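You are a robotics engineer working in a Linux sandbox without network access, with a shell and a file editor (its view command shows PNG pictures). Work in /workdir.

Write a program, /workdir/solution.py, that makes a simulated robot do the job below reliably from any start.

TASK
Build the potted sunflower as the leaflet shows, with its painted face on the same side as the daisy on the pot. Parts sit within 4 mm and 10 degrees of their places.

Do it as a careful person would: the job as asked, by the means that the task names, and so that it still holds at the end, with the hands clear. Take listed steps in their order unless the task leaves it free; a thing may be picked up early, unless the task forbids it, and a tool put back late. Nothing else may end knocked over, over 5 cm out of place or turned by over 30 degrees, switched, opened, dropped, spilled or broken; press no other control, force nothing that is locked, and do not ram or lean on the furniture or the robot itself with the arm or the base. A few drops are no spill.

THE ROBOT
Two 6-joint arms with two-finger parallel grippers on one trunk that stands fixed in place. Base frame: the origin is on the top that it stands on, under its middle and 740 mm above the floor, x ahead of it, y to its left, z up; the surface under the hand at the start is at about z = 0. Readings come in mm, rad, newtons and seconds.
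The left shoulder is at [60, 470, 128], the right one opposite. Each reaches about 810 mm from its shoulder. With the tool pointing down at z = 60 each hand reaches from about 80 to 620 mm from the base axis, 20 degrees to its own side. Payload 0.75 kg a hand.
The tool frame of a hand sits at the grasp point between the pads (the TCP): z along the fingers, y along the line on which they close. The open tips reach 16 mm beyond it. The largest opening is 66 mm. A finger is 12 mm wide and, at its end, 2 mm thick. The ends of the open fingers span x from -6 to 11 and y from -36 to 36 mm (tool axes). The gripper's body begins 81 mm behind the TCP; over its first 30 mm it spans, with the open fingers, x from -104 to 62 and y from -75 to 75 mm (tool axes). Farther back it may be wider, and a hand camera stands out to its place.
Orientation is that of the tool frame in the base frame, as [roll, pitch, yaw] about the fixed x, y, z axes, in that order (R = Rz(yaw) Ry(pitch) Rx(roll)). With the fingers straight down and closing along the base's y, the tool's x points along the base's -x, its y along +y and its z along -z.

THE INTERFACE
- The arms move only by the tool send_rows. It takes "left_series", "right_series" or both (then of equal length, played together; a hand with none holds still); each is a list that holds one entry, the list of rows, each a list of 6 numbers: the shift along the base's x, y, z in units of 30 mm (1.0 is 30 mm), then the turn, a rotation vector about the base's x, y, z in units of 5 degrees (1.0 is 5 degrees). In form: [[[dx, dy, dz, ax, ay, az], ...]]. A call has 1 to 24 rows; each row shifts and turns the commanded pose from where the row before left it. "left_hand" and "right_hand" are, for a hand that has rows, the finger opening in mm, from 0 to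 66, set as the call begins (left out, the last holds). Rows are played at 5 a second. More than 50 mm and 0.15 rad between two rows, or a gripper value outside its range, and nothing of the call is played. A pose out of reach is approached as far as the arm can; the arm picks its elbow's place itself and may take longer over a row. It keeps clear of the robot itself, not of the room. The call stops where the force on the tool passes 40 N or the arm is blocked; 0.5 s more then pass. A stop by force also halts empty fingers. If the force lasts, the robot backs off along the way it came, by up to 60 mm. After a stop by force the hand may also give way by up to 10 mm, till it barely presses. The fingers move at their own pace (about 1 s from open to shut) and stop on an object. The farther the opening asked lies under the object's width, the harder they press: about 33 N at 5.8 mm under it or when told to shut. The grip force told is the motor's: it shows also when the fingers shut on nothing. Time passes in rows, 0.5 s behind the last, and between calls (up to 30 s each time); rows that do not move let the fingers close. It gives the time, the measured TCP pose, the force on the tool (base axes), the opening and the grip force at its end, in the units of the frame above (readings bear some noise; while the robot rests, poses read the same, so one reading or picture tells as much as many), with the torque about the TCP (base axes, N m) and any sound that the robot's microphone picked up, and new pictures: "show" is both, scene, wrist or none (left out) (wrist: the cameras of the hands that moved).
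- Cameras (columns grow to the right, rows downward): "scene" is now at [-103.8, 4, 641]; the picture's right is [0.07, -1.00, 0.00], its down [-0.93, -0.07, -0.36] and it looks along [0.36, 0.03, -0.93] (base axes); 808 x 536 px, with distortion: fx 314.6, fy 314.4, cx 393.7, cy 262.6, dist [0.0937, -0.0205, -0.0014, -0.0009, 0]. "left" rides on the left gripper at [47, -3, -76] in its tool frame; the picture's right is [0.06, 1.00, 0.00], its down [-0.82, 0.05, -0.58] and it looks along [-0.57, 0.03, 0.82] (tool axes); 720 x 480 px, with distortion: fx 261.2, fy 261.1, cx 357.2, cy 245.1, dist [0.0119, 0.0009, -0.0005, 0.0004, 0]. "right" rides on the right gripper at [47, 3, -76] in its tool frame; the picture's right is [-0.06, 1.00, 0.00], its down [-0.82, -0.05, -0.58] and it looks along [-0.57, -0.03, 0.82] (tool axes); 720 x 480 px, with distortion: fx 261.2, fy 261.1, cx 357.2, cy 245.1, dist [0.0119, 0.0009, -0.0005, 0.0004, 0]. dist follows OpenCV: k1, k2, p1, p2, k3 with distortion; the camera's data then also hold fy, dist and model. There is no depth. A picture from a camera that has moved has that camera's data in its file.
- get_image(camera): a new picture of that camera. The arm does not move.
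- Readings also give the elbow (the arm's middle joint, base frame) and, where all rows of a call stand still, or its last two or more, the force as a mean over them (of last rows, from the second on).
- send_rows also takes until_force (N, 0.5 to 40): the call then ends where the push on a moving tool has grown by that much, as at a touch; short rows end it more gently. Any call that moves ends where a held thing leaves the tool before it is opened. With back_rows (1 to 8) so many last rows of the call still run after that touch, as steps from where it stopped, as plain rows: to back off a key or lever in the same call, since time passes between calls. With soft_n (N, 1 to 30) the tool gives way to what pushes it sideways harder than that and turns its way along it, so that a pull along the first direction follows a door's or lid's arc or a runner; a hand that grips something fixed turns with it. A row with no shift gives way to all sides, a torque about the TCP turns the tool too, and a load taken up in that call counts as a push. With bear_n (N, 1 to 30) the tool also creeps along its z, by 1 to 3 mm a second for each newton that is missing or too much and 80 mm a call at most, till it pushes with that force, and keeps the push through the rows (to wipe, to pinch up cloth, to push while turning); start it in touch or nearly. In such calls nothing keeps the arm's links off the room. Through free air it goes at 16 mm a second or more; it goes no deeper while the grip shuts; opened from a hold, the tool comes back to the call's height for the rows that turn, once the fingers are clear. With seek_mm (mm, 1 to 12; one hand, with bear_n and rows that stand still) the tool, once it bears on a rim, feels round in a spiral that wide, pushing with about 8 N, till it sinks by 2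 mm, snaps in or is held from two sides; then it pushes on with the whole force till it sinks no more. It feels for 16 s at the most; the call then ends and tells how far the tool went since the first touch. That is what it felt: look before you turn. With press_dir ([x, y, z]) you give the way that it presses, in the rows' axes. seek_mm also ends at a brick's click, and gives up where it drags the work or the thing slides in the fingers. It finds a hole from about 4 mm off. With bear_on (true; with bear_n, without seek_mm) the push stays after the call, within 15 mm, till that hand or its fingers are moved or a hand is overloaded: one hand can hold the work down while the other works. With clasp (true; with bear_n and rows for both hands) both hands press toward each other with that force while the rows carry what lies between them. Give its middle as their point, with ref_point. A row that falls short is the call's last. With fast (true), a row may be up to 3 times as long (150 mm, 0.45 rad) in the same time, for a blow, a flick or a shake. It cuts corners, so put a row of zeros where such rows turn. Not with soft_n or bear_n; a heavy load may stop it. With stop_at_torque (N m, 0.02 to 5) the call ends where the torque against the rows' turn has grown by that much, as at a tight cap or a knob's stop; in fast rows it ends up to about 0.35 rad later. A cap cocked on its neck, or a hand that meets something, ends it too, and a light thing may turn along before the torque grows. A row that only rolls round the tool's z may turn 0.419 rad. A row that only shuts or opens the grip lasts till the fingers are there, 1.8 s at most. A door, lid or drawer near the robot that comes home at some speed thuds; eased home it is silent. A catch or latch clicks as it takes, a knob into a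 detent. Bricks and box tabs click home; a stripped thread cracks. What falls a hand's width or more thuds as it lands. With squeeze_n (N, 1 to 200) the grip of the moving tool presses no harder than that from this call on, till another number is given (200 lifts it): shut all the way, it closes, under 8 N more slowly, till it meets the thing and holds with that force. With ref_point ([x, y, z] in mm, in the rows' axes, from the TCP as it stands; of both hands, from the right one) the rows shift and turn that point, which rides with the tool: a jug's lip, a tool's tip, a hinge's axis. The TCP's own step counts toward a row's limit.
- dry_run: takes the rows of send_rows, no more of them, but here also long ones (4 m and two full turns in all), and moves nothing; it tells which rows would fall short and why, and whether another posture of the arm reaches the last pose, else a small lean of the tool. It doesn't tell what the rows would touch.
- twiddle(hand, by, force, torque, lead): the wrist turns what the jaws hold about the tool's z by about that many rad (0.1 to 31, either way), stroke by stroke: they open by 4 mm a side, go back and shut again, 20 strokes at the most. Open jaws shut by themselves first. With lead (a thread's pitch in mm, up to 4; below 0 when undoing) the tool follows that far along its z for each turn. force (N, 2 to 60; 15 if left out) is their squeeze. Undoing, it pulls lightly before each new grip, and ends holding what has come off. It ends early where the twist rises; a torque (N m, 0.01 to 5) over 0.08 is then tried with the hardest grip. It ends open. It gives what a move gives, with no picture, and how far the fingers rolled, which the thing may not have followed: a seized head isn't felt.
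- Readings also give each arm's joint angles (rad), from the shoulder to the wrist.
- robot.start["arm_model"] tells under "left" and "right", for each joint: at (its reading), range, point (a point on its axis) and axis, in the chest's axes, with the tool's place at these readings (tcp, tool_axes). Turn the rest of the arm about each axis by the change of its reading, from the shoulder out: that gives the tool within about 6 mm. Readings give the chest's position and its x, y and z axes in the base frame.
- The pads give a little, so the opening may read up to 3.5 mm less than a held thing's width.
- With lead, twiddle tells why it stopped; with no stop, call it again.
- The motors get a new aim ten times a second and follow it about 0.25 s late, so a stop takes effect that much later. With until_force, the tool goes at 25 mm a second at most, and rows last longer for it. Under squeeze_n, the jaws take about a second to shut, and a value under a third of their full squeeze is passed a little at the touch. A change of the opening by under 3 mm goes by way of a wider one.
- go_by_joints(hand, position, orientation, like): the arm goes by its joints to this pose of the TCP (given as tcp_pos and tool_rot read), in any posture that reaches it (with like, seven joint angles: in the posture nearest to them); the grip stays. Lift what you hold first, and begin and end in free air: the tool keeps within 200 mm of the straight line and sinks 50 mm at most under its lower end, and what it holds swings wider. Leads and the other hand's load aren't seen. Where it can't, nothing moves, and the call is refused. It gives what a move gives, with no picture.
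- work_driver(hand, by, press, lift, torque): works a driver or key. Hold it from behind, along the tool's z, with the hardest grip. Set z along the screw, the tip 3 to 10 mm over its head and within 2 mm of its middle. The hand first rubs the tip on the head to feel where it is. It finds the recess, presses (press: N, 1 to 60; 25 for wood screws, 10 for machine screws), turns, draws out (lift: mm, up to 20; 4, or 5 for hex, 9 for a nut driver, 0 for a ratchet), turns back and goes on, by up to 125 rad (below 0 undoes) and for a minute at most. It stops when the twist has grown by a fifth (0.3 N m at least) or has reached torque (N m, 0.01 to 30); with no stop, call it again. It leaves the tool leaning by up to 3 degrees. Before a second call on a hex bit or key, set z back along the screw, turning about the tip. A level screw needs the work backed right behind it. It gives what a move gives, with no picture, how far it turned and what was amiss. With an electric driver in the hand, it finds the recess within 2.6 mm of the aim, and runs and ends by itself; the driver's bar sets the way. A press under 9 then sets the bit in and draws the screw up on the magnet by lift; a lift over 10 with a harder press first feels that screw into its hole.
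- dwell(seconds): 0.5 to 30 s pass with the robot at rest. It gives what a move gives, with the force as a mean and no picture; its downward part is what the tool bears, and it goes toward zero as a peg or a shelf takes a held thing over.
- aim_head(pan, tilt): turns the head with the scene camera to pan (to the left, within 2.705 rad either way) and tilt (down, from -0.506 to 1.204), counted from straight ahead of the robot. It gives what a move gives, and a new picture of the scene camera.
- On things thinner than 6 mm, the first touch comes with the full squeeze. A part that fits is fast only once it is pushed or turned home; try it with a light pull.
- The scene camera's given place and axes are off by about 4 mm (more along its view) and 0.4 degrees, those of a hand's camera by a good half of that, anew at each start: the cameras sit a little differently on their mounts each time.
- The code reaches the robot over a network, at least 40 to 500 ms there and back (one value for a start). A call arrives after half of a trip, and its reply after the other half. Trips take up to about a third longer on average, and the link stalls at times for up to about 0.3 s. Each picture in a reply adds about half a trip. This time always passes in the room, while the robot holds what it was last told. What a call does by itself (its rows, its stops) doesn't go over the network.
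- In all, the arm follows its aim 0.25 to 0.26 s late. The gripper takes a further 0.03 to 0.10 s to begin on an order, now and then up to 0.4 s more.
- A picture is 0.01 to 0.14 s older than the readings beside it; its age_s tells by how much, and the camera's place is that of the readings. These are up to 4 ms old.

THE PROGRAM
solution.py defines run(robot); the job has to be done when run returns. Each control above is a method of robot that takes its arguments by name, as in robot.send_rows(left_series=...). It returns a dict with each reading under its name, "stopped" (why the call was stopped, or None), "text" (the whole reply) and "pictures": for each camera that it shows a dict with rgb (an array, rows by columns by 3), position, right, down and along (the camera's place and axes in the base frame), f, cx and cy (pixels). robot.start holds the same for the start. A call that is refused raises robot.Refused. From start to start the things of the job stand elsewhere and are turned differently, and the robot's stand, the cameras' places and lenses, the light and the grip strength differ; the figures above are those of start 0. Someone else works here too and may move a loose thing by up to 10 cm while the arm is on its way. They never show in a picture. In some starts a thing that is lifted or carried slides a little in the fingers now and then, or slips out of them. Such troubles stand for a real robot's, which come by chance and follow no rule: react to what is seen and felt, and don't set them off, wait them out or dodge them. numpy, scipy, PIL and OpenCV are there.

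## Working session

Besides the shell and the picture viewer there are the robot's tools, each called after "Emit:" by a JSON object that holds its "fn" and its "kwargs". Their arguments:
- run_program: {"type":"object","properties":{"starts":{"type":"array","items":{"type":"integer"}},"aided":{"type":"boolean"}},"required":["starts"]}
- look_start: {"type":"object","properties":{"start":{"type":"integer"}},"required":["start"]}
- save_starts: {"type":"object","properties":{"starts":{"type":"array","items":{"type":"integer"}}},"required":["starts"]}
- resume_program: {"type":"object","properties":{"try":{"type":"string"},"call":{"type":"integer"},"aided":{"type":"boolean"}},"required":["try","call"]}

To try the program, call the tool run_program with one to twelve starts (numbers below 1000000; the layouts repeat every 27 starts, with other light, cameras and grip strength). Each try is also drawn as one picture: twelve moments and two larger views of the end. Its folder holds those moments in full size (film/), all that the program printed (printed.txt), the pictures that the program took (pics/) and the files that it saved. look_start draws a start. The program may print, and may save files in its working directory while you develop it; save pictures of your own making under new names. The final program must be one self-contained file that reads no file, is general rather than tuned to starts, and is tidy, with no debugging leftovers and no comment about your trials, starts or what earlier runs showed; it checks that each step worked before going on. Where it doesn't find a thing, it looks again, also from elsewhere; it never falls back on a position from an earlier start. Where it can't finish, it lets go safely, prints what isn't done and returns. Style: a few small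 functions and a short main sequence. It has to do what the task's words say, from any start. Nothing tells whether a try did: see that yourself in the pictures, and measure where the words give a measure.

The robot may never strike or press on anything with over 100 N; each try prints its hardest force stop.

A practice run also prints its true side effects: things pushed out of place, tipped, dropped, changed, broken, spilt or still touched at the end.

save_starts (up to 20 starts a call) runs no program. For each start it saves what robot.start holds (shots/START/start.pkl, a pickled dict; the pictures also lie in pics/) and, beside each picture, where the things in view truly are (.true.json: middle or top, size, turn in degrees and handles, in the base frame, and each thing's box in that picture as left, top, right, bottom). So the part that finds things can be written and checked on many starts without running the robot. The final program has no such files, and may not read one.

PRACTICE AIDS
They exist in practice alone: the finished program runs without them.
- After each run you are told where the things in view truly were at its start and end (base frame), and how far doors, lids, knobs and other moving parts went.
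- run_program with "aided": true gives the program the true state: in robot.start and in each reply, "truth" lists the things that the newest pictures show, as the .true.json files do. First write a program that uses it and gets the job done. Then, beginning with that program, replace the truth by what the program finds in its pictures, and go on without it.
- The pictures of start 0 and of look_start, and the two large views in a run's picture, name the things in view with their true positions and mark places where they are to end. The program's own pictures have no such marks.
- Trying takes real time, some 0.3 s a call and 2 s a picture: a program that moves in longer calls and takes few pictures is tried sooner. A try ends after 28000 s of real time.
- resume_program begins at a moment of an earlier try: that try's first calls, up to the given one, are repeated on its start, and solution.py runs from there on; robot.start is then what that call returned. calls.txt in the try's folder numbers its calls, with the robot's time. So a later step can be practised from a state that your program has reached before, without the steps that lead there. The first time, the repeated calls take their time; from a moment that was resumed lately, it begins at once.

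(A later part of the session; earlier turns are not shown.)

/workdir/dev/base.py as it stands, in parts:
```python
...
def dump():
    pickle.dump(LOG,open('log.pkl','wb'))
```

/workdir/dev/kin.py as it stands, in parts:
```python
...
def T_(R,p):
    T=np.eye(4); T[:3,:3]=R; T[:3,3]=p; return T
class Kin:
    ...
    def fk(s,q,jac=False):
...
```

View /workdir/tmp/m.png

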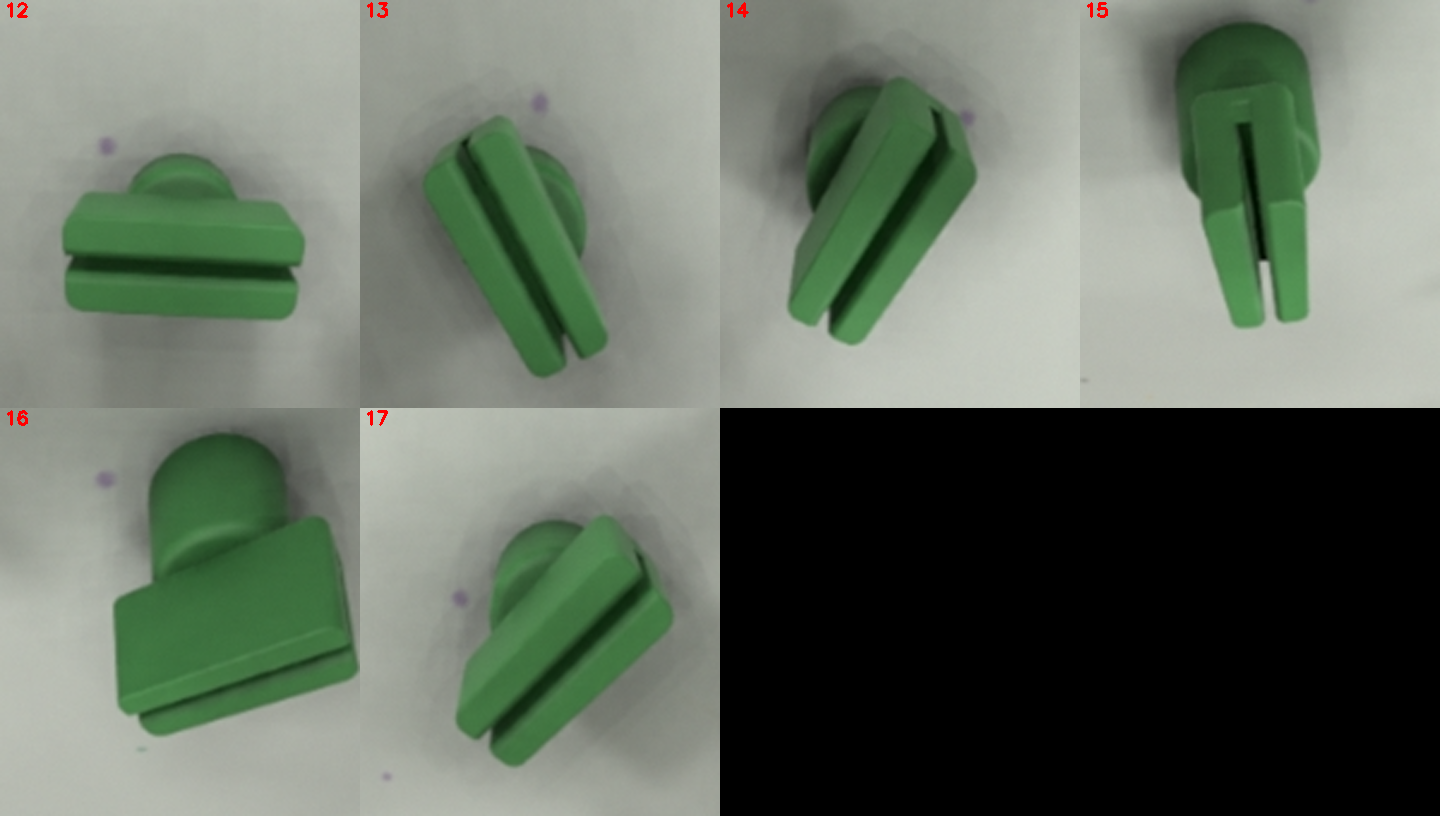

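View /workdir/tmp/m2.png

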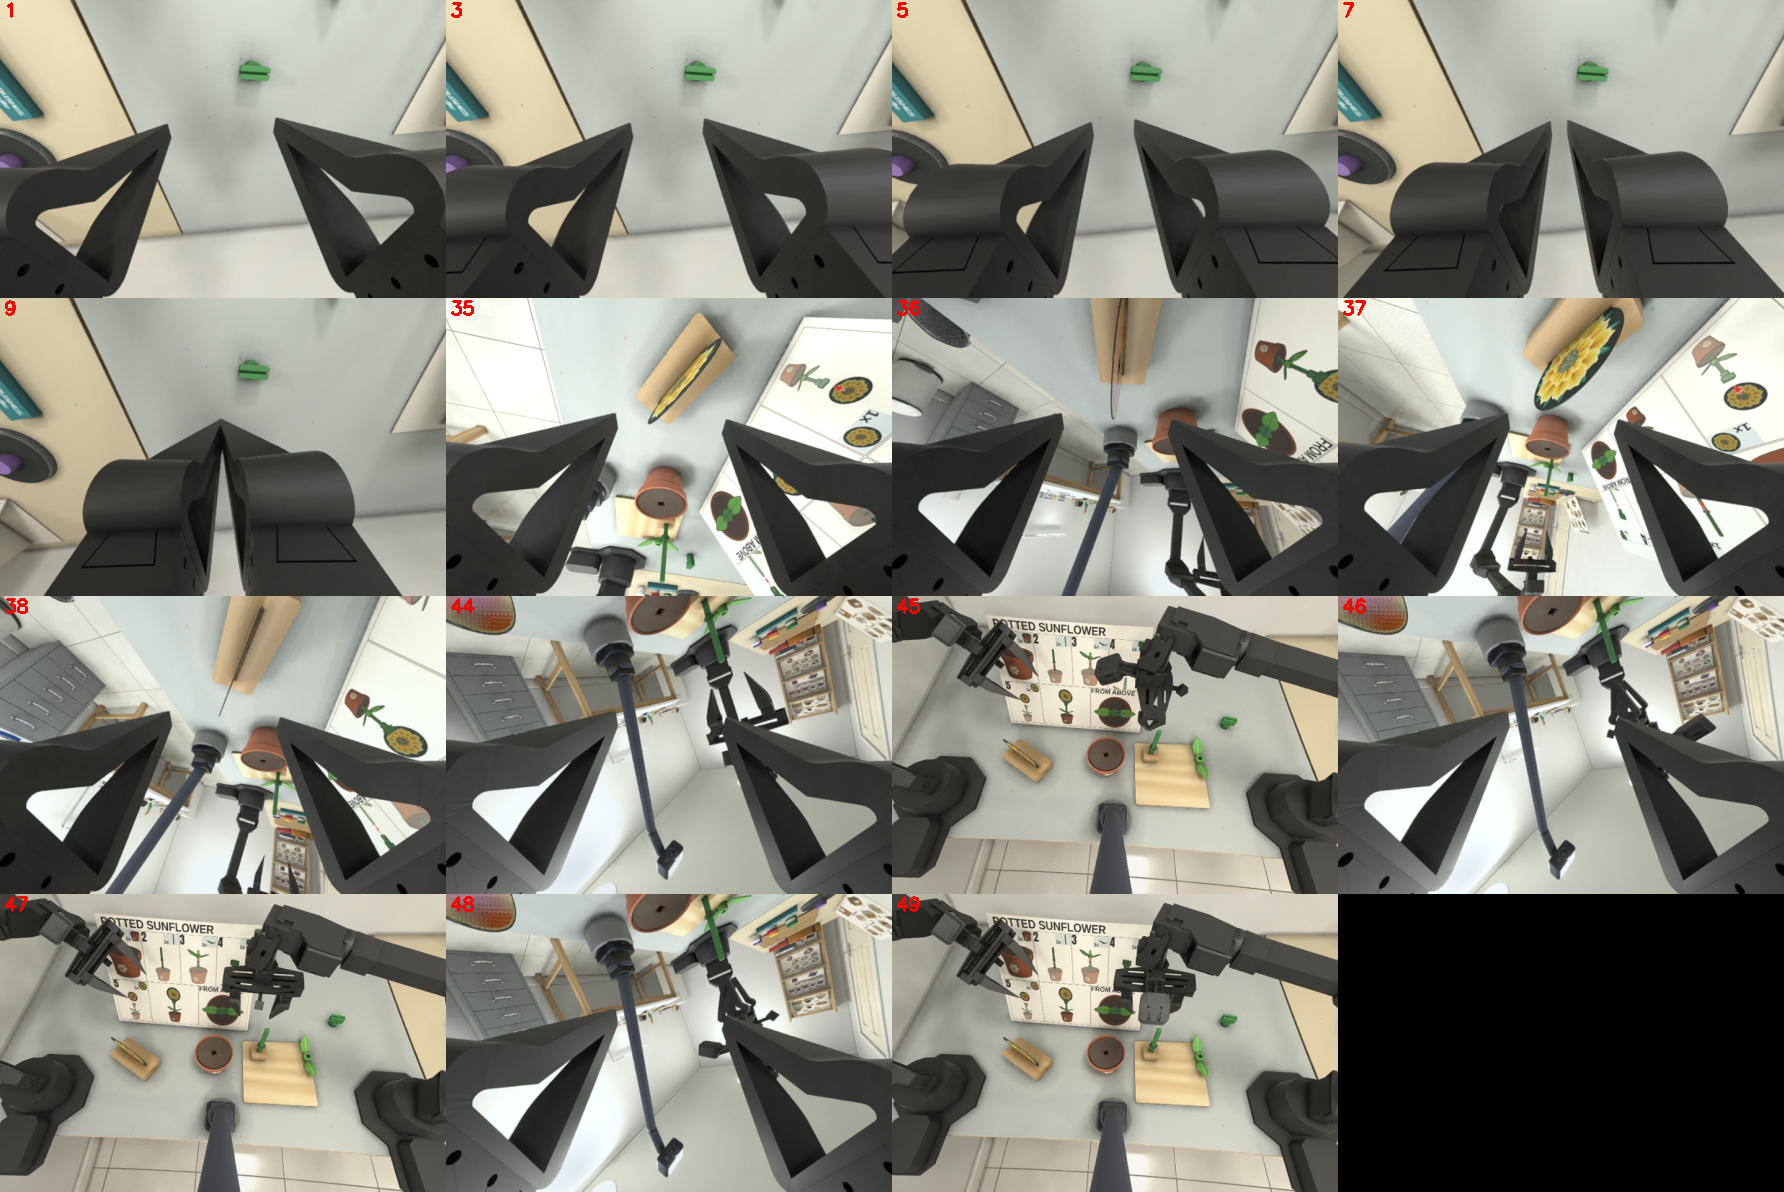

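```bash
cd /workdir; cat > tmp/t.py <<'E'
import sys,pickle,json; sys.path.insert(0,'dev')
from kin import *
import cv2
np.set_printoptions(precision=2,suppress=True,linewidth=200)
for run in('005_start8','005_start13'):
  L=pickle.load(open(f'runs/{run}/log.pkl','rb')); st=L[0][1]
  for side in('right','left'):
    k=Kin(st,side); A=[];B=[];C=[];Q=[]
    for tag,o,p in L:
        if tag=='cal' and side in p['pictures']:
            c=p['pictures'][side]; q=np.array(o[side+'_joint angles'])[k.J]; Q.append(q)
            A.append(k.fk(q)); B.append(T_(Rot.from_euler('xyz',o[side+'_tool_rot']).as_matrix(),o[side+'_tcp_pos']))
            C.append(T_(Rot.from_matrix(np.array([c['right'],c['down'],c['along']]).T).as_matrix(),c['position']))
    A,B,C=map(np.array,(A,B,C)); M=np.linalg.inv(B)@C; M=T_(Rot.from_matrix(M[:,:3,:3]).mean().as_matrix(),M[:,:3,3].mean(0)); C=C@np.linalg.inv(M)
    def d(a,b): return np.r_[(a[:,:3,3]-b[:,:3,3]).std(0),Rot.from_matrix(a[:,:3,:3]@b[:,:3,:3].transpose(0,2,1)).as_rotvec(degrees=True).std(0)]
    print(side,'q-tcp',d(A,B),'q-cam',d(A,C),'tcp-cam',d(B,C),M[:3,3],Rot.from_matrix(M[:3,:3]).as_rotvec(degrees=True), (A[:,:3,3]-B[:,:3,3]).mean(0))
# colours in scene pictures
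def proj(c,P):
    R=np.array([c['right'],c['down'],c['along']]); K=np.array([[c['f'],0,c['cx']],[0,c['fy'],c['cy']],[0,0,1]])
    return cv2.projectPoints((np.array(P,float)-c['position'])@R.T,np.zeros(3),np.zeros(3),K,np.array(c['dist']))[0][:,0]
for s in range(0,27):
    c=pickle.load(open(f'shots/{s}/start.pkl','rb'))['pictures']['scene']; T={t['name']:t for t in json.load(open(f'shots/{s}/pics/000_scene.true.json'))['things']}
    im=c['rgb'].astype(float); out=[]
    for n in('leaf pair','disc clip','daisy pot'):
        b=T[n]['box']; r=im[b[1]:b[3],b[0]:b[2]].reshape(-1,3); g=(r[:,1]-np.maximum(r[:,0],r[:,2]))/(r[:,1]+20) if n!='daisy pot' else (r[:,0]-r[:,1])/(r[:,0]+20)
        out.append(np.median(r[g>np.percentile(g,88)],0).astype(int))
    for P in(np.array(T['daisy pot']['centre'])+[0,25,30],np.array(T['flower parts board']['centre'])+[-30,60,-11],[40,110,0]):
        u,v=proj(c,[P])[0].astype(int); out.append(np.median(im[v-2:v+3,u-2:u+3].reshape(-1,3),0).astype(int))
    if s%2==0: print(s,*out)
E
python3 tmp/t.py
```

```text
right q-tcp [0.2  0.23 0.28 0.06 0.05 0.06] q-cam [0.23 0.22 0.27 0.05 0.04 0.04] tcp-cam [0.19 0.16 0.15 0.03 0.04 0.04] [ 47.15   2.82 -75.39] [-26.84 -28.53  90.22] [ 0.14 -0.03 -0.15]
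left q-tcp [0.33 0.21 0.33 0.07 0.05 0.06] q-cam [0.36 0.3  0.33 0.06 0.06 0.05] tcp-cam [0.18 0.31 0.17 0.04 0.05 0.04] [ 46.88  -2.47 -76.11] [-28.1  -26.5   83.63] [ 0.16 -0.04  0.03]
right q-tcp [0.31 0.2  0.3  0.07 0.05 0.07] q-cam [0.42 0.26 0.34 0.06 0.07 0.06] tcp-cam [0.2  0.21 0.17 0.06 0.06 0.04] [ 47.03   2.72 -75.4 ] [-26.85 -28.45  90.2 ] [ 0.11  0.02 -0.03]
left q-tcp [0.28 0.22 0.3  0.06 0.05 0.05] q-cam [0.29 0.2  0.29 0.08 0.06 0.04] tcp-cam [0.27 0.18 0.15 0.07 0.07 0.03] [ 47.31  -2.51 -76.07] [-27.98 -26.51  83.59] [ 0.12  0.07 -0.05]
0 [109 172  89] [ 58 112  64] [137  91  72] [101  91  83] [229 205 159] [199 209 208]
2 [112 169  81] [ 57 104  57] [136  87  66] [98 85 75] [224 192 143] [190 191 187]
4 [141 204  95] [49 99 44] [151  96  70] [115  95  82] [255 255 199] [235 233 220]
6 [133 202  96] [ 55 100  53] [153  99  74] [112  95  81] [255 241 185] [217 219 207]
8 [117 179  85] [ 56 102  56] [143  91  67] [98 87 74] [215 187 136] [185 188 180]
10 [118 181  84] [ 68 122  70] [142  94  70] [104  91  78] [231 206 150] [199 205 196]
12 [102 164  85] [34 73 38] [137  90  72] [97 87 81] [220 202 164] [187 196 200]
14 [149 227 114] [ 91 156  88] [185 125  96] [138 121 108] [255 254 205] [255 255 255]
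16 [121 186  86] [ 59 108  55] [142  91  66] [100  86  74] [226 199 145] [198 203 191]Traceback (most recent call last):
  File "/workdir/tmp/t.py", line 27, in <module>
    for P in(np.array(T['daisy pot']['centre'])+[0,25,30],np.array(T['flower parts board']['centre'])+[-30,60,-11],[40,110,0]):
                                                                   ~^^^^^^^^^^^^^^^^^^^^^^
KeyError: 'flower parts board'
```

```bash
cd /workdir; cat > tmp/t.py <<'E'
import sys,pickle,json; sys.path.insert(0,'dev')
from kin import *
import cv2
M={'right':T_(Rot.from_rotvec([-26.85,-28.49,90.21],degrees=True).as_matrix(),[47.1,2.77,-75.4]),'left':T_(Rot.from_rotvec([-28.05,-26.5,83.6],degrees=True).as_matrix(),[47.1,-2.5,-76.1])}
xs=np.arange(-50,55,1/6); zs=np.arange(25,-80,-1/6)
ims=[]
for side in M:
  for y in(-33,33):
    acc=[]
    for s in range(27):
        c=pickle.load(open(f'shots/{s}/start.pkl','rb'))['pictures'][side]
        X,Z=np.meshgrid(xs,zs); P=(np.dstack([X,X*0+y,Z])-M[side][:3,3])@M[side][:3,:3]; z=np.maximum(P[...,2],1)
        n=P[...,:2]/z[...,None]; n=n*(1+.0119*np.minimum((n**2).sum(2,keepdims=True),4))
        acc.append(cv2.remap(c['rgb'],(n[...,0]*c['f']+c['cx']).astype('f4'),(n[...,1]*c['f']+c['cy']).astype('f4'),1))
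    im=(np.sqrt(np.median(acc,0)/255)*255).astype(np.uint8)[...,::-1].copy()
    for x in range(-50,55,10): cv2.line(im,((x+50)*6,0),((x+50)*6,630),(0,0,255) if x==0 else (200,120,0),1); cv2.putText(im,str(x),((x+50)*6+2,12),0,.4,(0,0,255))
    for z in range(20,-80,-10): cv2.line(im,(0,(25-z)*6),(630,(25-z)*6),(0,0,255) if z==0 else (200,120,0),1); cv2.putText(im,str(z),(0,(25-z)*6-2),0,.4,(0,0,255))
    ims.append(im)
cv2.imwrite('tmp/m.png',np.hstack([ims[0],ims[3]]))
E
python3 tmp/t.py
```

```text
(no output)
```

View /workdir/tmp/m.png

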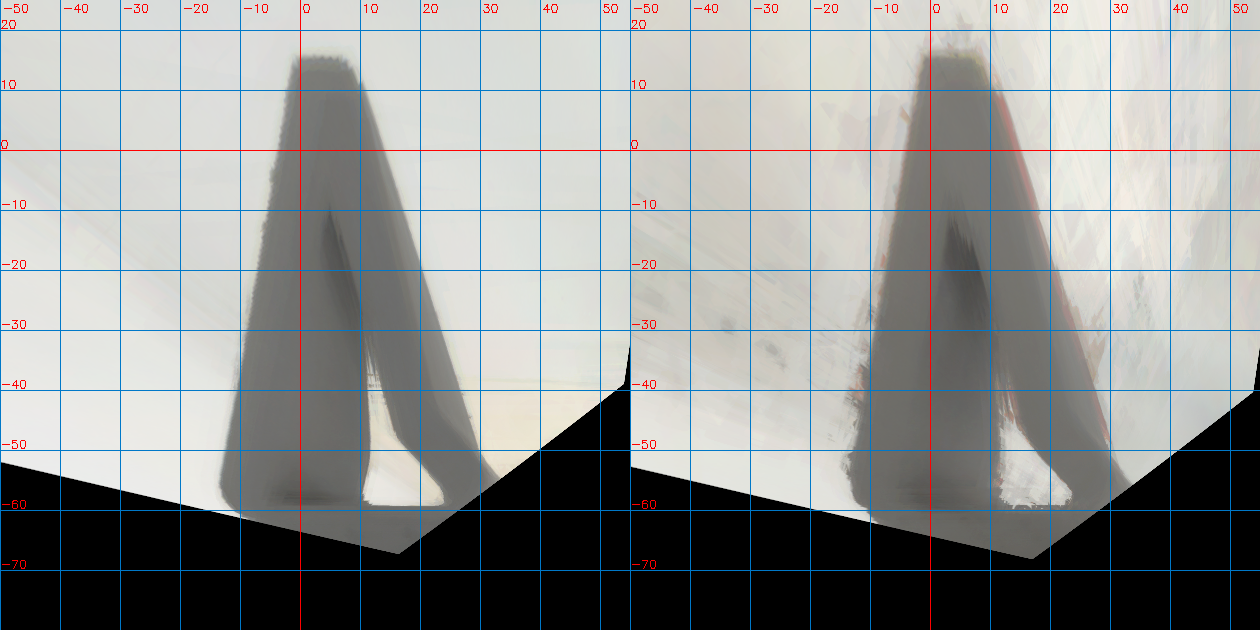

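```bash
cd /workdir; mkdir -p src; cat > src/a_geo.py <<'E'
"""Builds the potted sunflower: stem into the pot, leaves and clip onto the stem, disc into the clip.

The hands lie some degrees off their readings, so each arm first calibrates itself on the pot. Every
pose then comes from fitting the outlines of simple solids to the pictures. Lengths are in mm.
"""
import itertools

import cv2
import numpy as np
from numpy.linalg import inv, norm
from scipy.spatial import ConvexHull
from scipy.spatial.transform import Rotation

# ---------------------------------------------------------------- poses and solids

X, Y, Z = np.eye(3)
REST = np.zeros(3)


def pose(turn=REST, shift=REST):
    """A 4 x 4 pose from a rotation vector in degrees and a shift."""
    matrix = np.eye(4)
    matrix[:3, :3] = cv2.Rodrigues(np.radians(np.asarray(turn, float)))[0]
    matrix[:3, 3] = shift
    return matrix


def framed(axes, origin):
    return pose(Rotation.from_matrix(np.transpose(axes)).as_rotvec(degrees=True), origin)


def turn_of(matrix):
    return Rotation.from_matrix(matrix[:3, :3]).as_rotvec(degrees=True)


def gap(goal, now):
    """The turn (degrees) and the shift that lead from one pose to another, in base axes."""
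    return np.r_[turn_of(goal @ inv(now)), goal[:3, 3] - now[:3, 3]]


def moved(matrix, points):
    return np.asarray(points) @ matrix[:3, :3].T + matrix[:3, 3]


def lifted(matrix, height):
    return pose(shift=height * Z) @ matrix


def tilt_of(matrix):
    return np.degrees(np.arccos(np.clip(matrix[2, 2], -1, 1)))


def yaw_of(matrix):
    return np.degrees(np.arctan2(matrix[1, 0] - matrix[0, 1], matrix[0, 0] + matrix[1, 1]))


def block(xs, ys, zs, bevel=0.0):
    """The corners of a box whose edges are cut back by the bevel."""
    corners = np.array(list(itertools.product(xs, ys, zs)), float)
    inward = bevel * np.sign(corners.mean(0) - corners)
    return np.unique(np.vstack([corners + inward * (1 - axis) for axis in np.eye(3)]), axis=0)


def lathe(*rings, sides=40):
    """The corners of a round solid given as (radius, height) pairs."""
    angles = np.arange(sides) * 2 * np.pi / sides
    return np.vstack([np.c_[r * np.cos(angles), r * np.sin(angles), np.full(sides, z)] for r, z in rings])
E
cat > src/c_see.py <<'E'


# ---------------------------------------------------------------- seeing

class Guess:
    """Six unknown numbers, expected to lie within their spread of zero."""

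    def __init__(self, spread):
        self.spread, self.value = np.array(spread, float), np.zeros(6)

    def pose(self):
        return pose(self.value[:3], self.value[3:])


def loose(degrees, millimetres):
    return Guess([degrees] * 3 + [millimetres] * 3)


class Thing:
    """A shape with a pose in the base frame or, while an arm holds it, in that arm's tool frame."""

    def __init__(self, shape, frame, guess=None, arm=None):
        self.shape, self.frame, self.guess, self.arm = shape, frame, guess or loose(0.01, 0.01), arm

    def local(self):
        return self.frame @ self.guess.pose()

    def pose(self, reading=None):
        return self.arm.tool(reading) @ self.local() if self.arm else self.local()


class Shot:
    """One picture with the readings that go with it."""

    def __init__(self, picture, reading, arm=None):
        self.lens, self.reading, self.arm = picture, reading, arm
        self.told = framed([picture["right"], picture["down"], picture["along"]], picture["position"])
        self.slack = loose(0.1, 0.4) if arm else loose(0.4, 4)
        self.rgb = picture["rgb"].astype(np.float32)
        red, green, blue = cv2.split(cv2.GaussianBlur(self.rgb, (0, 0), 0.8))
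        self.tints = {
            "green": np.clip(((green - np.maximum(red, blue)) / (green + 25) - 0.05) / 0.15, 0, 1),
            "clay": np.clip(((red - green) / (red + 25) - 0.13) / 0.12, 0, 1),
            "dark": -np.log((red + green + blue) / 3 + 15) / 0.8,
        }

    def camera(self):
        if not self.arm:
            return self.told @ self.slack.pose()
        return self.arm.amend(self.reading) @ self.told @ self.arm.mount.pose() @ self.slack.pose()

    def relative(self, thing):
        return inv(self.camera()) @ thing.pose(self.reading)

    def project(self, points):
        """Pixels of points in the camera's frame."""
        flat = points[..., :2] / np.maximum(points[..., 2:], 2)
        x, y = flat[..., :1], flat[..., 1:]
        k1, k2, p1, p2, _ = self.lens["dist"]
        r2 = np.minimum(x * x + y * y, 3)
        bent = flat * (1 + k1 * r2 + k2 * r2 * r2 + 2 * (p2 * x + p1 * y) * (r2 < 3)) + r2 * [p2, p1]
        return bent * [self.lens["f"], self.lens["fy"]] + [self.lens["cx"], self.lens["cy"]]

    def ground(self, pixels, height):
        """Where the rays through these pixels cross a level plane."""
        lens = np.array([[self.lens["f"], 0, self.lens["cx"]], [0, self.lens["fy"], self.lens["cy"]], [0, 0, 1]])
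        flat = cv2.undistortPoints(np.array(pixels, float).reshape(-1, 1, 2), lens, np.array(self.lens["dist"], float))
        camera = self.camera()
        rays = np.c_[flat[:, 0], np.ones(len(flat))] @ camera[:3, :3].T
        return camera[:3, 3] + rays * (height - camera[2, 3]) / np.minimum(rays[:, 2:], -1e-3)


def sample(image, pixels, how=cv2.INTER_LINEAR):
    return cv2.remap(image, pixels.astype(np.float32), None, how, borderMode=cv2.BORDER_REPLICATE)


def rim(shot, corners):
    """Those corners of a solid (camera's frame) that make its outline, in their order."""
    corners = corners[corners[:, 2] > 3]
    if len(corners) < 3:
        return corners[:0]
    return corners[cv2.convexHull(np.float32(300 * corners[:, :2] / corners[:, 2:]), returnPoints=False)[:, 0]]


def layers(shot, things):
    """A picture of which layer is uppermost at each pixel."""
    image = np.zeros(shot.rgb.shape[:2], np.uint8)
    solids = [(layer, moved(seen, corners)) for thing in things for seen in [shot.relative(thing)]
              for layer, _, corners in thing.shape]
    for layer, corners in sorted(solids, key=lambda solid: solid[0]):
        ring = rim(shot, corners)
        if len(ring):
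            cv2.fillConvexPoly(image, np.int32(shot.project(ring) * 8), layer, shift=3)
    image[:2] = image[-2:] = image[:, :2] = image[:, -2:] = 255
    return image


def outline(shot, thing, mask, spacing=2.5):
    """Yields for each solid its tint and the points, pixels and outward normals of its visible outline."""
    seen = shot.relative(thing)
    for layer, tint, corners in thing.shape:
        ring = rim(shot, moved(seen, corners))
        if not tint or len(ring) < 3:
            continue
        ring = np.vstack([ring, ring[:1]])
        steps = np.diff(shot.project(ring), axis=0)
        lengths = norm(steps, axis=1) + 1e-9
        ends = np.cumsum(lengths)
        along = np.arange(spacing / 2, ends[-1], max(spacing, ends[-1] / 250))
        if len(along) < 3:
            continue
        side = np.searchsorted(ends, along)
        back = ((ends[side] - along) / lengths[side])[:, None]
        points = back * ring[side] + (1 - back) * ring[side + 1]
        pixels, normals = shot.project(points), steps[side, ::-1] * [1, -1] / lengths[side, None]
        near = sample(mask, pixels[:, None] + normals[:, None] * [[-1], [1.8], [3]], cv2.INTER_NEAREST)
        free = (near[:, 0] <= layer) & (near[:, 1:] < layer).all(1)
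        if free.any():
            yield tint, points[free], pixels[free], normals[free]


def find_edges(shot, tint, pixels, normals, reach):
    """How far along each normal the tint ends, and whether such an edge is there at all."""
    steps = np.arange(-reach - 1.5, reach + 2)
    profile = sample(shot.tints[tint], pixels[:, None] + normals[:, None] * steps[:, None])
    drops = profile[:, :-3] - profile[:, 3:]
    places = steps[:-3] + 1.5
    best = np.argmax(np.minimum(drops, 1.2) * np.exp(-0.5 * (places / reach) ** 2), axis=1)
    offsets, fine = places[best], np.arange(-2, 2.1, 0.5)
    for _ in range(2):
        colours = sample(shot.rgb, pixels[:, None] + normals[:, None] * (offsets[:, None] + fine)[..., None])
        change = ((colours[:, 2:] - colours[:, :-2]) ** 2).sum(2) ** 2 + 1e-6
        offsets = offsets + change @ fine[1:-1] / change.sum(1)
    return offsets, drops[np.arange(len(best)), best] > 0.3


def measure(shot, thing, mask, reach):
    """The outline's misfit in pixels, its slope by a small motion in the camera's frame, and what was found."""
    found = [(points, normals, *find_edges(shot, tint, pixels, normals, reach))
             for tint, points, pixels, normals in outline(shot, thing, mask)]
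    if not found:
        return np.zeros(0), np.zeros((0, 6)), np.zeros(0, bool)
    points, normals, offsets, there = map(np.concatenate, zip(*found))
    slope = np.c_[normals, -(normals * points[:, :2]).sum(1) / points[:, 2]] * shot.lens["f"] / points[:, 2:]
    return offsets, np.c_[np.cross(points, slope), slope], there


def leverage(shot, thing, guesses):
    """How the thing moves in the camera's frame with each unknown number."""
    before, result = inv(shot.relative(thing)), np.zeros((6, 6 * len(guesses)))
    used = [shot.slack, thing.guess] + [g for arm in (shot.arm, thing.arm) if arm for g in (arm.offsets, arm.mount)]
    for index, guess in enumerate(guesses):
        for axis in range(6 * (guess in used)):
            guess.value[axis] += 1e-4
            step = shot.relative(thing) @ before
            guess.value[axis] -= 1e-4
            result[:, 6 * index + axis] = np.r_[step[2, 1], step[0, 2], step[1, 0], step[:3, 3]] / 1e-4
    return result


def fit(sights, guesses, others=(), reaches=(6, 4, 3, 2, 2)):
    """Adjusts the guesses till each (shot, thing) pair's outline lies on the edges in the picture.

    Returns for each pair how many outline points are in view and how many of them lie on an edge.
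    """
    shots = list(dict.fromkeys(shot for shot, _ in sights))
    things = list(dict.fromkeys([thing for _, thing in sights] + list(others)))
    guesses = list(guesses) + [shot.slack for shot in shots]
    spread = np.concatenate([guess.spread for guess in guesses] + [np.full(len(sights), 0.3)])
    for reach in reaches:
        masks = {shot: layers(shot, things + shot.fingers) for shot in shots}
        rows, misfits, counts = [], [], []
        for (shot, thing), swell in zip(sights, np.eye(len(sights))):
            offsets, slopes, there = measure(shot, thing, masks[shot], reach)
            rows.append(np.c_[slopes[there] @ leverage(shot, thing, guesses), np.tile(swell, (there.sum(), 1))])
            misfits.append(offsets[there])
            counts.append((len(offsets), np.sum(there & (abs(offsets) < 1.2))))
        rows, misfits = np.vstack(rows), np.concatenate(misfits)
        values = np.concatenate([guess.value for guess in guesses] + [np.zeros(len(sights))])
        step = np.zeros(len(values))
        for scale in np.geomspace(reach, max(0.5, reach / 8), 5):
            weighted = rows.T / (1 + ((misfits - rows @ step) / scale) ** 2) ** 2 / max(0.6, scale / 2) ** 2
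            step = np.linalg.solve(weighted @ rows + np.diag(spread ** -2.0), weighted @ misfits - values / spread ** 2)
        for guess, change in zip(guesses, step[:6 * len(guesses)].reshape(-1, 6)):
            guess.value += change
    return np.array(counts)


def slide(shot, thing, others=(), reach=40):
    """Slides the outline over the picture; returns the best match (0 to 1) and its shift in pixels."""
    grid = np.arange(-reach, reach + 1, 2.0)
    shifts = np.stack(np.meshgrid(grid, grid), -1).reshape(-1, 2)
    score, count = np.zeros(len(shifts)), 0
    for tint, _, pixels, normals in outline(shot, thing, layers(shot, [thing, *others]), spacing=4):
        inside, outside = (sample(shot.tints[tint], (pixels + side * normals)[:, None] + shifts) for side in (-2, 2.5))
        score += np.clip(inside - outside, -0.3, 1).sum(0)
        count += len(pixels)
    best = np.argmax(score - 1e-3 * norm(shifts, axis=1))
    return score[best] / max(count, 10), shifts[best]
E
cat > src/d_arm.py <<'E'


# ---------------------------------------------------------------- the arms

class Arm:
    """One arm: its kinematics, the errors of its readings and its motions."""
    JOINTS = [0, 1, 3, 4, 5, 6]

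    def __init__(self, start, side):
        model, chest = start["arm_model"][side], np.array(start["chest position"])
        self.side = side
        self.zero, self.limits, axes, points = (np.array(model[key])[self.JOINTS] for key in ("at", "range", "axis", "point"))
        self.axes, self.points = axes / norm(axes, axis=1)[:, None], points + chest
        self.home = framed(model["tool_axes"], model["tcp"] + chest)
        self.offsets, self.mount = Guess([1.2, 1.2, 1.2, 3, 3, 3]), loose(0.3, 2.5)

    def links(self, joints):
        """How each link has moved from where the arm model gives it."""
        result = [np.eye(4)]
        for axis, point, angle in zip(self.axes, self.points, np.degrees(joints - self.zero)):
            step = pose(axis * angle)
            step[:3, 3] = point - step[:3, :3] @ point
            result.append(result[-1] @ step)
        return np.array(result[1:])

    def forward(self, joints):
        return self.links(joints)[-1] @ self.home

    def true(self, joints):
        return self.forward(joints + np.radians(self.offsets.value))

    def joints(self, reading):
        return np.array(reading[self.side + "_joint angles"])[self.JOINTS]

    def told(self, reading):
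        turn = Rotation.from_euler("xyz", reading[self.side + "_tool_rot"]).as_rotvec(degrees=True)
        return pose(turn, reading[self.side + "_tcp_pos"])

    def amend(self, reading):
        joints = self.joints(reading)
        return self.true(joints) @ inv(self.forward(joints))

    def tool(self, reading):
        return self.amend(reading) @ self.told(reading)
E
cat > tools/shape.py <<'E'
"""dev helpers: overlay + shape parameter fitting"""
import pickle,sys,os
os.environ.setdefault('OMP_NUM_THREADS','1')
src=''.join(open('/workdir/src/'+f).read() for f in sorted(os.listdir('/workdir/src')) if f.endswith('.py'))
exec(compile(src,'src','exec'))
np.set_printoptions(precision=2,suppress=True,linewidth=200)
def overlay(shot,things,others=(),box=None,sc=3,size=420,label=''):
    mask=layers(shot,list(things)+list(others)+shot.fingers); pts=[]
    for t in things:
        for tint,p,px,n in outline(shot,t,mask):
            o,th=find_edges(shot,tint,px,n,2); pts+=list(zip(px,th&(abs(o)<1.2)))
    if box is None:
        a=np.array([p for p,_ in pts]) if pts else np.array([[0,0],[720,480]]); c=(a.min(0)+a.max(0))/2; r=(a.max(0)-a.min(0)).max()/2+12; box=(c[0]-r,c[1]-r,2*r)
    sc=size/box[2]; M=np.array([[sc,0,-box[0]*sc],[0,sc,-box[1]*sc]])
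    im=cv2.warpAffine(np.ascontiguousarray(shot.lens['rgb'][...,::-1]),M,(size,size),flags=cv2.INTER_CUBIC)
    for p,ok in pts: cv2.circle(im,tuple(np.int32((M[:,:2]@p+M[:,2])*8)),9,(255,0,0) if ok else (0,0,255),-1,cv2.LINE_AA,3)
    cv2.putText(im,label,(3,14),0,.45,(255,0,255),1)
    return im
def mosaic(ims,cols,name='/workdir/tmp/m.png'):
    ims=list(ims)
    while len(ims)%cols: ims.append(ims[0]*0)
    cv2.imwrite(name,np.vstack([np.hstack(ims[i:i+cols]) for i in range(0,len(ims),cols)]))
def shapefit(sights,guesses,makers,p0,others=(),iters=6,sig=3.0,reach=3):
    """makers: {thing: f(p)->shape}. Joint Gauss-Newton on poses + shape parameters."""
    p=np.array(p0,float); shots=list(dict.fromkeys(s for s,_ in sights)); things=list(dict.fromkeys([t for _,t in sights]+list(others)))
    guesses=list(guesses)+[s.slack for s in shots]; spread=np.concatenate([g.spread for g in guesses]+[np.broadcast_to(sig,len(p)),[0.3]])
    for it in range(iters):
        for t,f in makers.items(): t.shape=f(p)
        rows=[];mis=[]; masks={s:layers(s,things+s.fingers) for s in shots}
        for s,t in sights:
            lev=leverage(s,t,guesses); seen=s.relative(t); full=t.shape
            var=[makers[t](p+0.05*e) for e in np.eye(len(p))] if t in makers else None
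            for k in range(len(full)):
                t.shape=[full[k]]
                for tint,pt,px,n in outline(s,t,masks[s]):
                    o,th=find_edges(s,tint,px,n,reach); sl=np.c_[n,-(n*pt[:,:2]).sum(1)/pt[:,2]]*s.lens['f']/pt[:,2:]
                    sup=lambda c:(lambda c:(sl@c[c[:,2]>3].T*(pt[:,2:]/c[c[:,2]>3][:,2])).max(1))(moved(seen,c))
                    D=np.array([(sup(v[k][2])-sup(full[k][2]))/0.05 for v in var]).T if var else np.zeros((len(o),len(p)))
                    rows.append(np.c_[np.c_[np.cross(pt,sl),sl]@lev,D,np.ones(len(o))][th]); mis.append(o[th])
            t.shape=full
        rows=np.vstack(rows);mis=np.concatenate(mis); val=np.concatenate([g.value for g in guesses]+[p-p0,[0]]); step=val*0
        for scale in np.geomspace(reach,0.7,5):
            w=rows.T/(1+((mis-rows@step)/scale)**2)**2/.36; step=np.linalg.solve(w@rows+np.diag(spread**-2.),w@mis-val/spread**2)
        for g,c in zip(guesses,step[:6*len(guesses)].reshape(-1,6)): g.value+=c
        p+=step[6*len(guesses):-1]
    for t,f in makers.items(): t.shape=f(p)
    print('p',p,'swell',step[-1].round(2),'med px',np.median(abs(mis-rows@step)).round(3),'n',len(mis))
    return p
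def load(run):
    L=pickle.load(open(f'/workdir/runs/{run}/log.pkl','rb')); st=L[0][1]; arms={s:Arm(st,s) for s in('left','right')}; S=[]
    for tag,o,p in L:
        if isinstance(p,dict) and 'pictures' in p:
            for s,c in p['pictures'].items():
                sh=Shot(c,o,arms.get(s)); sh.tag=tag; sh.side=s; sh.fingers=[]; S.append(sh)
    return st,arms,S,{t['name']:t for t in st['truth']}
E
cat > tmp/t.py <<'E'
exec(open('tools/shape.py').read())
st,arms,S,T=load('006_start13')
def finger(p,sg):
    # tip z, tip x0,x1, tip thickness, tip y, base x0,x1, base inner y, base outer y, outer x1
    return [(5,'dark',np.array([[p[1],p[4],p[0]],[p[2],p[4],p[0]],[p[1],p[3],p[0]],[p[2],p[3],p[0]],[p[5],p[7],-50],[p[6],p[7],-50],[p[5],p[8],-50],[p[9],p[8],-50]])*[1,sg,1]),
            (6,None,block((-20,40),(0,sg*45),(-80,-36)))]
p0=np.array([15.6,-1,8.5,2,0,-12.5,24,3,20,24])
sights=[];makers={};G=[]
def add(sh,w):
    for sg in(-1,1):
        t=Thing(finger(p0,sg),pose(shift=(0,sg*w/2,0)),arm=sh.arm); sights.append((sh,t)); makers[t]=lambda p,sg=sg:finger(p,sg)
for sh in S:
    if sh.tag=='finger':
        w=sh.reading[sh.side+'_grip_width']; print(w,end=' '); sh.slack=loose(.02,.1)
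        if w>5: add(sh,w)
G=[a.mount for a in arms.values()]
for s in range(0,27,2):
    st=pickle.load(open(f'shots/{s}/start.pkl','rb')); a=Arm(st,'right'); sh=Shot(st['pictures']['right'],st,a); sh.fingers=[]; sh.slack=loose(.02,.1); add(sh,66); G.append(a.mount)
print(fit(sights,G,reaches=(24,16,10,6)).T) if 0 else None
for sh in dict.fromkeys(s for s,_ in sights):
    if sh.arm.mount.value.any(): continue
    fit([x for x in sights if x[0] is sh],[sh.arm.mount],reaches=(24,16,10,6,4))
class Sub:pass
import types
# fit shape: per-shot occlusion only from that shot's own fingers
_l=layers
def layers(shot,things): return _l(shot,[t for s,t in sights if s is shot])
p=shapefit(sights,G,makers,p0,iters=6,sig=np.array([.3,1,1,1,1,3,3,3,8,5]),reach=5)
for g in G: print(g.value)
sh=[s for s,_ in sights]
mosaic([overlay(sh[i],[t for s,t in sights if s is sh[i]],box=(110,100,500)) for i in(2,6,10,14,24,30)],3)
E
time python3 tmp/t.py
```

```text
65.7 65.9 44.8 44.8 25.9 26.0 10.1 10.1 0.3 0.0 65.9 66.2 p [14.84 -1.    7.95 -0.31  2.24 -8.97 24.    0.6  20.   24.  ] swell -2.9 med px 0.262 n 4545
[-0.17  0.04  0.08 -2.27  1.17 -1.64]
[ 0.1   0.95  0.25 -1.08  1.14 -5.24]
[-0.42 -0.13 -0.   -0.21  3.36  1.16]
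[ 0.14 -0.07  0.14  0.37  1.25 -1.39]
[-0.08 -0.04 -0.03 -0.56  2.17 -2.54]
[-0.09 -0.05 -0.1   1.58  1.77 -3.05]
[ 0.01 -0.16  0.32  1.16  2.   -4.04]
[-0.22 -0.04 -0.13 -2.03  2.73 -0.59]
[-0.25  0.05  0.07  0.29  2.89 -4.19]
[-0.02 -0.29 -0.1   0.65  2.98 -2.4 ]
[-0.16 -0.22 -0.15  0.83  1.63 -3.52]
[ 0.06 -0.15  0.05 -0.94  1.71 -1.45]
[-0.16  0.16 -0.09 -1.59  2.78  0.51]
[-0.03 -0.08 -0.06  0.    1.96 -0.2 ]
[-0.41 -0.46  0.4   2.8   3.24 -2.54]
[-0.07  0.09 -0.01 -2.34  2.58 -3.31]
real	0m16.323s
user	0m14.158s
sys	0m1.647s
```

View /workdir/tmp/m.png

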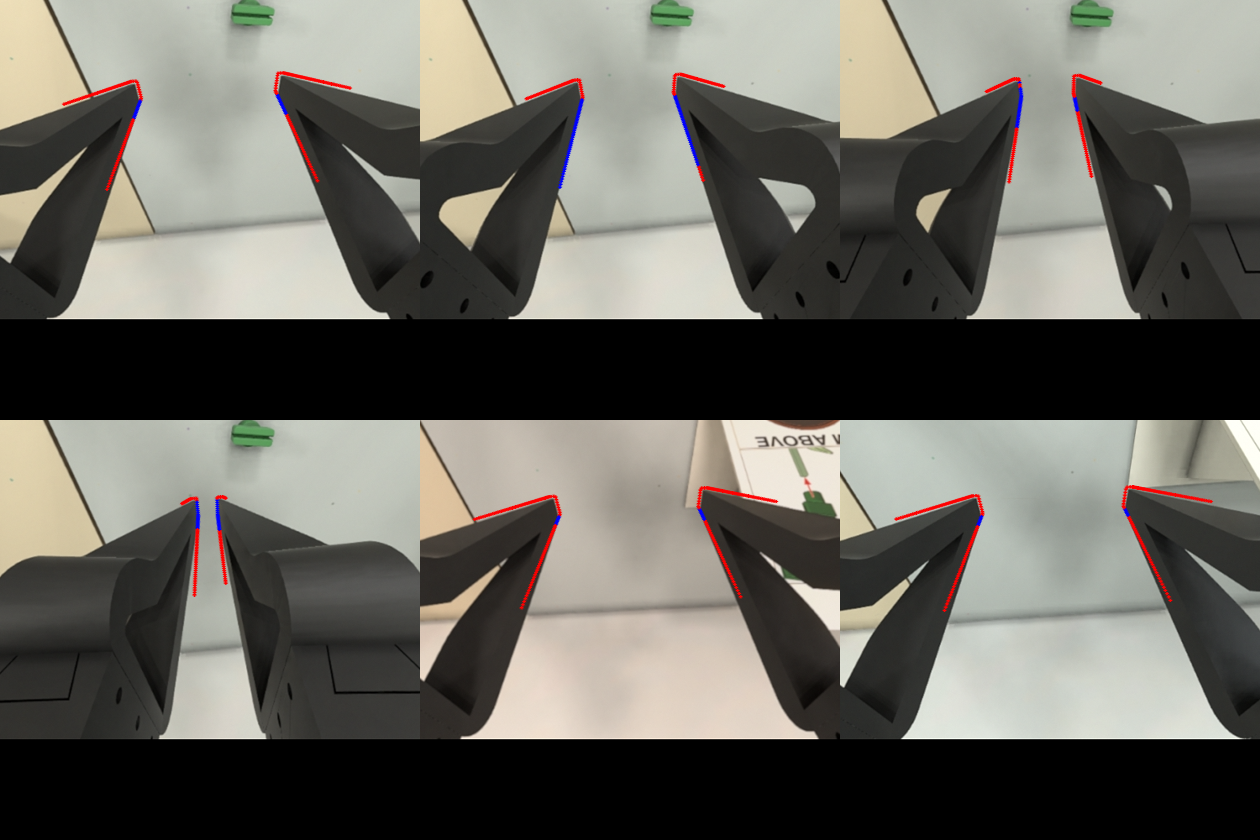

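```bash
cd /workdir; python3 - <<'E'
s=open('tools/shape.py').read()
a=s.index("                    sup=lambda"); b=s.index("                    D=np.array")
s=s[:a]+"""                    def sup(c):
                        r=s.project(rim(s,moved(seen,c))); e=np.roll(r,-1,0)-r; ok=norm(e,axis=1)>1e-6; nn=(e[:,::-1]*[1,-1])[ok]/norm(e[ok],axis=1)[:,None]
                        return -((px[:,None]-r[ok])*nn).sum(2).max(1)
"""+s[b:]
s=s.replace("iters=6,sig=3.0,reach=3)","iters=6,sig=3.0,reach=3,swell=0.002)").replace("len(p)),[0.3]]","len(p)),[swell]]")
open('tools/shape.py','w').write(s)
s=open('tmp/t.py').read()
s=s.replace("(6,None,block((-20,40),(0,sg*45),(-80,-36)))","(6,None,np.vstack([block((-14,0),(sg*4,sg*24),(-75,-54)),block((20,33),(sg*4,sg*24),(-75,-54))]))").replace("p0=np.array([15.6,-1,8.5,2,0,-12.5,24,3,20,24])","p0=np.array([15.6,-1,8.5,2,0,-12.5,26,4,21,26])").replace("iters=6,sig=np.array([.3,1,1,1,1,3,3,3,8,5]),reach=5","iters=10,sig=np.array([.3,1,1,1,.3,3,3,3,8,5]),reach=8")
open('tmp/t.py','w').write(s)
E
python3 tmp/t.py
```

```text
65.7 65.9 44.8 44.8 25.9 26.0 10.1 10.1 0.3 0.0 65.9 66.2 p [ 19.74  -0.95   8.94   1.7   -0.19 -27.13  26.     7.15  32.51  22.43] swell 0.0 med px 0.099 n 6816
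[ 0.05  0.36  0.2  -2.83 -3.86  4.59]
[ 0.1  -0.2   0.06  1.   -4.32  1.22]
[ 0.14 -0.23 -0.07 -0.08 -0.85  6.81]
[ 0.43 -0.11  0.06  0.39 -3.48  4.37]
[ 0.27 -0.27 -0.11 -0.17 -2.46  3.22]
[ 0.08 -0.3  -0.22  2.   -3.11  2.53]
[ 0.28  0.01  0.26  0.79 -2.72  1.61]
[ 0.17 -0.04 -0.16 -2.09 -1.78  5.01]
[ 0.08 -0.54 -0.06  1.37 -1.78  1.52]
[ 0.47 -0.29 -0.16  0.58 -1.4   3.33]
[ 0.06 -0.13 -0.22  0.54 -3.23  2.32]
[ 0.35 -0.19  0.03 -0.91 -2.99  4.28]
[ 0.31 -0.07 -0.14 -1.18 -1.64  6.3 ]
[ 0.29 -0.39 -0.16  0.54 -2.63  5.36]
[ 0.15 -0.25  0.3   2.29 -1.03  3.16]
[ 0.08 -0.38 -0.02 -1.46 -2.44  2.43]
```

View /workdir/tmp/m.png

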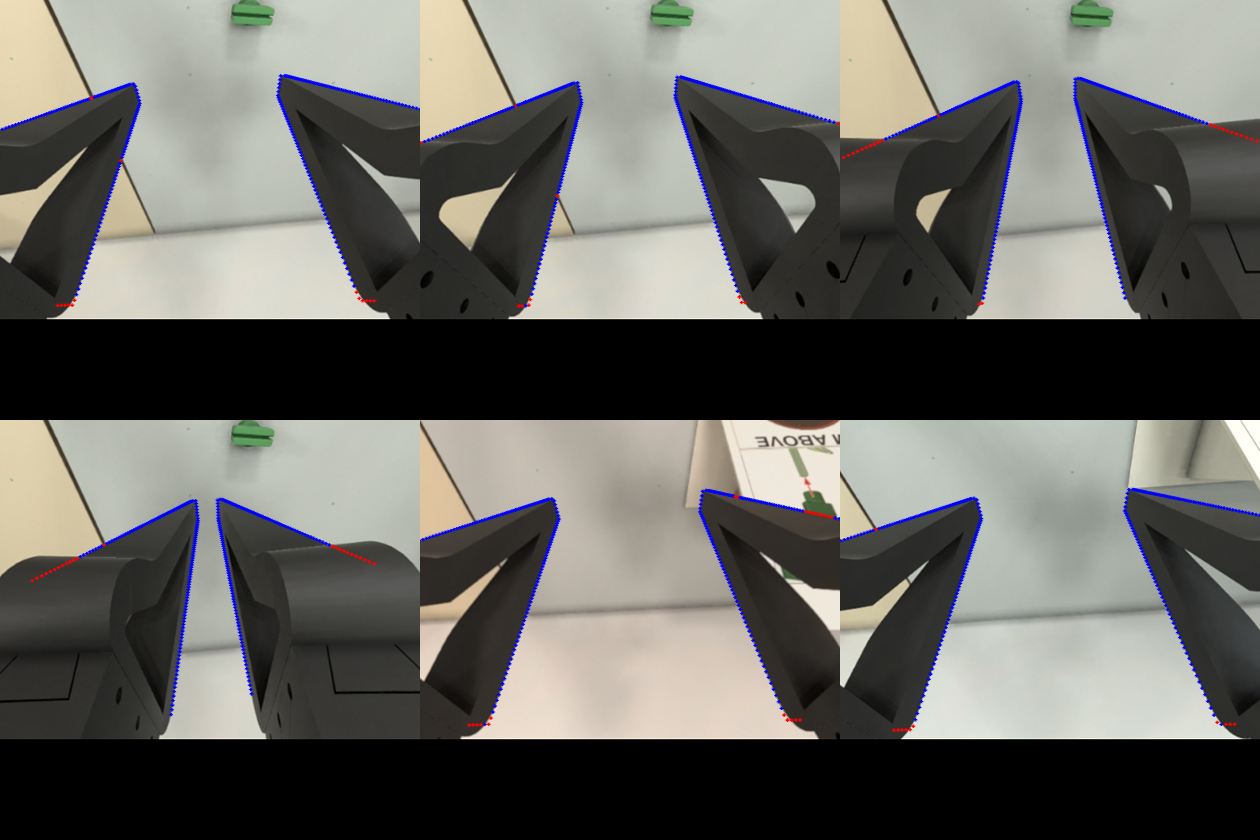

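```bash
cd /workdir; cat >> tools/shape.py <<'E'
def fingers0(sh):
    if not sh.arm: return []
    w=sh.reading[sh.side+'_grip_width']; out=[]
    f=np.array([[-.95,-.2,15.5],[8.94,-.2,15.5],[-.95,1.7,15.5],[8.94,1.7,15.5],[-27.1,7.15,-54.2],[26,7.15,-54.2],[-27.1,32.5,-54.2],[22.4,32.5,-54.2]])
    return [Thing([(8,'dark',f*[1,s,1]),(9,None,block((-27,33),(s*6,s*30),(-75,-55)))],pose(shift=(0,s*w/2,0)),arm=sh.arm) for s in(-1,1)]
def aim(sh,thing,reach=50):
    sc,d=slide(sh,thing,sh.fingers,reach); c=sh.relative(thing)[:3,3]; a=c/c[2]; b=a+np.r_[d/sh.lens['f'],0]
    sh.slack.value[:3]+=np.degrees(np.cross(b/norm(b),a/norm(a))); return sc
E
cat > tmp/t.py <<'E'
exec(open('tools/shape.py').read())
st,arms,S,T=load('006_start13')
_,_,S2,_=load('005_start13')
for s in S2: s.arm=arms.get(s.side)
S=[s for s in S+S2 if s.arm]
for s in S: s.fingers=fingers0(s)
for a in arms.values():
    ss=[s for s in S if s.tag=='finger' and s.arm is a][:1]
    fit([(s,f) for s in ss for f in s.fingers],[a.mount],reaches=(24,16,10,6,4,2)); print(a.mount.value)
    a.mount0=a.mount.value.copy()
def pot(p): return [(1,'clay',lathe((p[0],p[1]),(p[0],p[2]),(p[0]-1.5,72))),(1,'clay',lathe((p[3],0),(p[4],p[1]))),(2,'dark',block((-p[5],p[5]),(-p[5],p[5]),(p[6],p[6])))]
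def stem(p): return [(3,'green',block((-p[7],p[7]),(-p[7],p[7]),(28,150))),(3,'green',lathe((p[8],p[9]),(p[8],p[10]),sides=24))]
p0=np.array([53.5,58,70.5,40,49,5.5,64, 5,11,52,56])
def place(n,z): return pose(T[n]['yaw']*Z,T[n]['centre'][:2]+[z])
P=Thing(pot(p0),place('daisy pot',0),Guess([.01,.01,1,.4,.4,.01])); St=Thing(stem(p0),place('square stem',11),Guess([.3,.3,1,.4,.4,.3]))
G=[a.offsets for a in arms.values()]+[a.mount for a in arms.values()]+[P.guess,St.guess]
sights=[]; fs=[(s,f) for s in S if s.tag=='finger' and s.reading[s.side+'_grip_width']>60 for f in s.fingers][:4]
for s in [s for s in S if s.tag in('pot','cal','stem','disc')]:
    sc=aim(s,P)
    if sc>.4 and sum(len(x[1]) for x in outline(s,P,layers(s,[P]+s.fingers)))>60:
        sights.append((s,P))
        if sum(x[0].arm is s.arm for x in sights)<7: fit(sights[-6:]+fs,G,reaches=(6,4,3))
        else: fit(sights[-1:],[],reaches=(3,)) if 0 else None
    else: s.slack.value[:]=0
c=fit(sights+fs,G,reaches=(6,4,3,2))
for s in [s for s in S if s.tag in('pot','cal','stem') and s.side=='right']:
    if sum(len(x[1]) for x in outline(s,St,layers(s,[St]+s.fingers)))>30: sights.append((s,St))
p=shapefit(sights+fs,G,{P:pot,St:stem},p0,iters=8,reach=4,swell=.3,sig=np.array([.1,3,1,3,3,1,3,1,.2,5,5]))
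for g in G: print(g.value)
print('slack',np.std([s.slack.value for s,_ in sights],0))
pickle.dump({a.side:(a.offsets.value,a.mount.value) for a in arms.values()},open('tmp/cal13.pkl','wb'))
mosaic([overlay(s,[t],[St]) for s,t in sights if (s.tag=='stem' or s.tag=='pot' and t is P)][:12],4)
E
time python3 tmp/t.py
```

```text
[ 0.03  0.16  0.27 -2.49 -1.53  0.75]
[ 0.17 -0.06 -0.02  0.52 -1.77 -2.07]
p [53.38 73.39 74.61 38.28 53.5   5.52 71.75  4.95 11.   61.94 63.6 ] swell -0.13 med px 0.23 n 17683
[-1.06  0.47 -0.86  2.3   1.46  4.93]
[-1.17 -0.39 -0.03  1.97  1.29  3.09]
[ 0.16  0.33  0.29 -3.26 -0.31  0.61]
[-0.06 -0.09  0.07  0.45 -1.72 -2.43]
[ 0.01 -0.   -0.48  0.39  0.32 -0.  ]
[ 0.09 -0.21  0.17  0.31 -1.97 -0.47]
slack [0.05 0.06 0.06 0.27 0.23 0.38]
real	1m11.626s
user	1m8.035s
sys	0m3.794s
```

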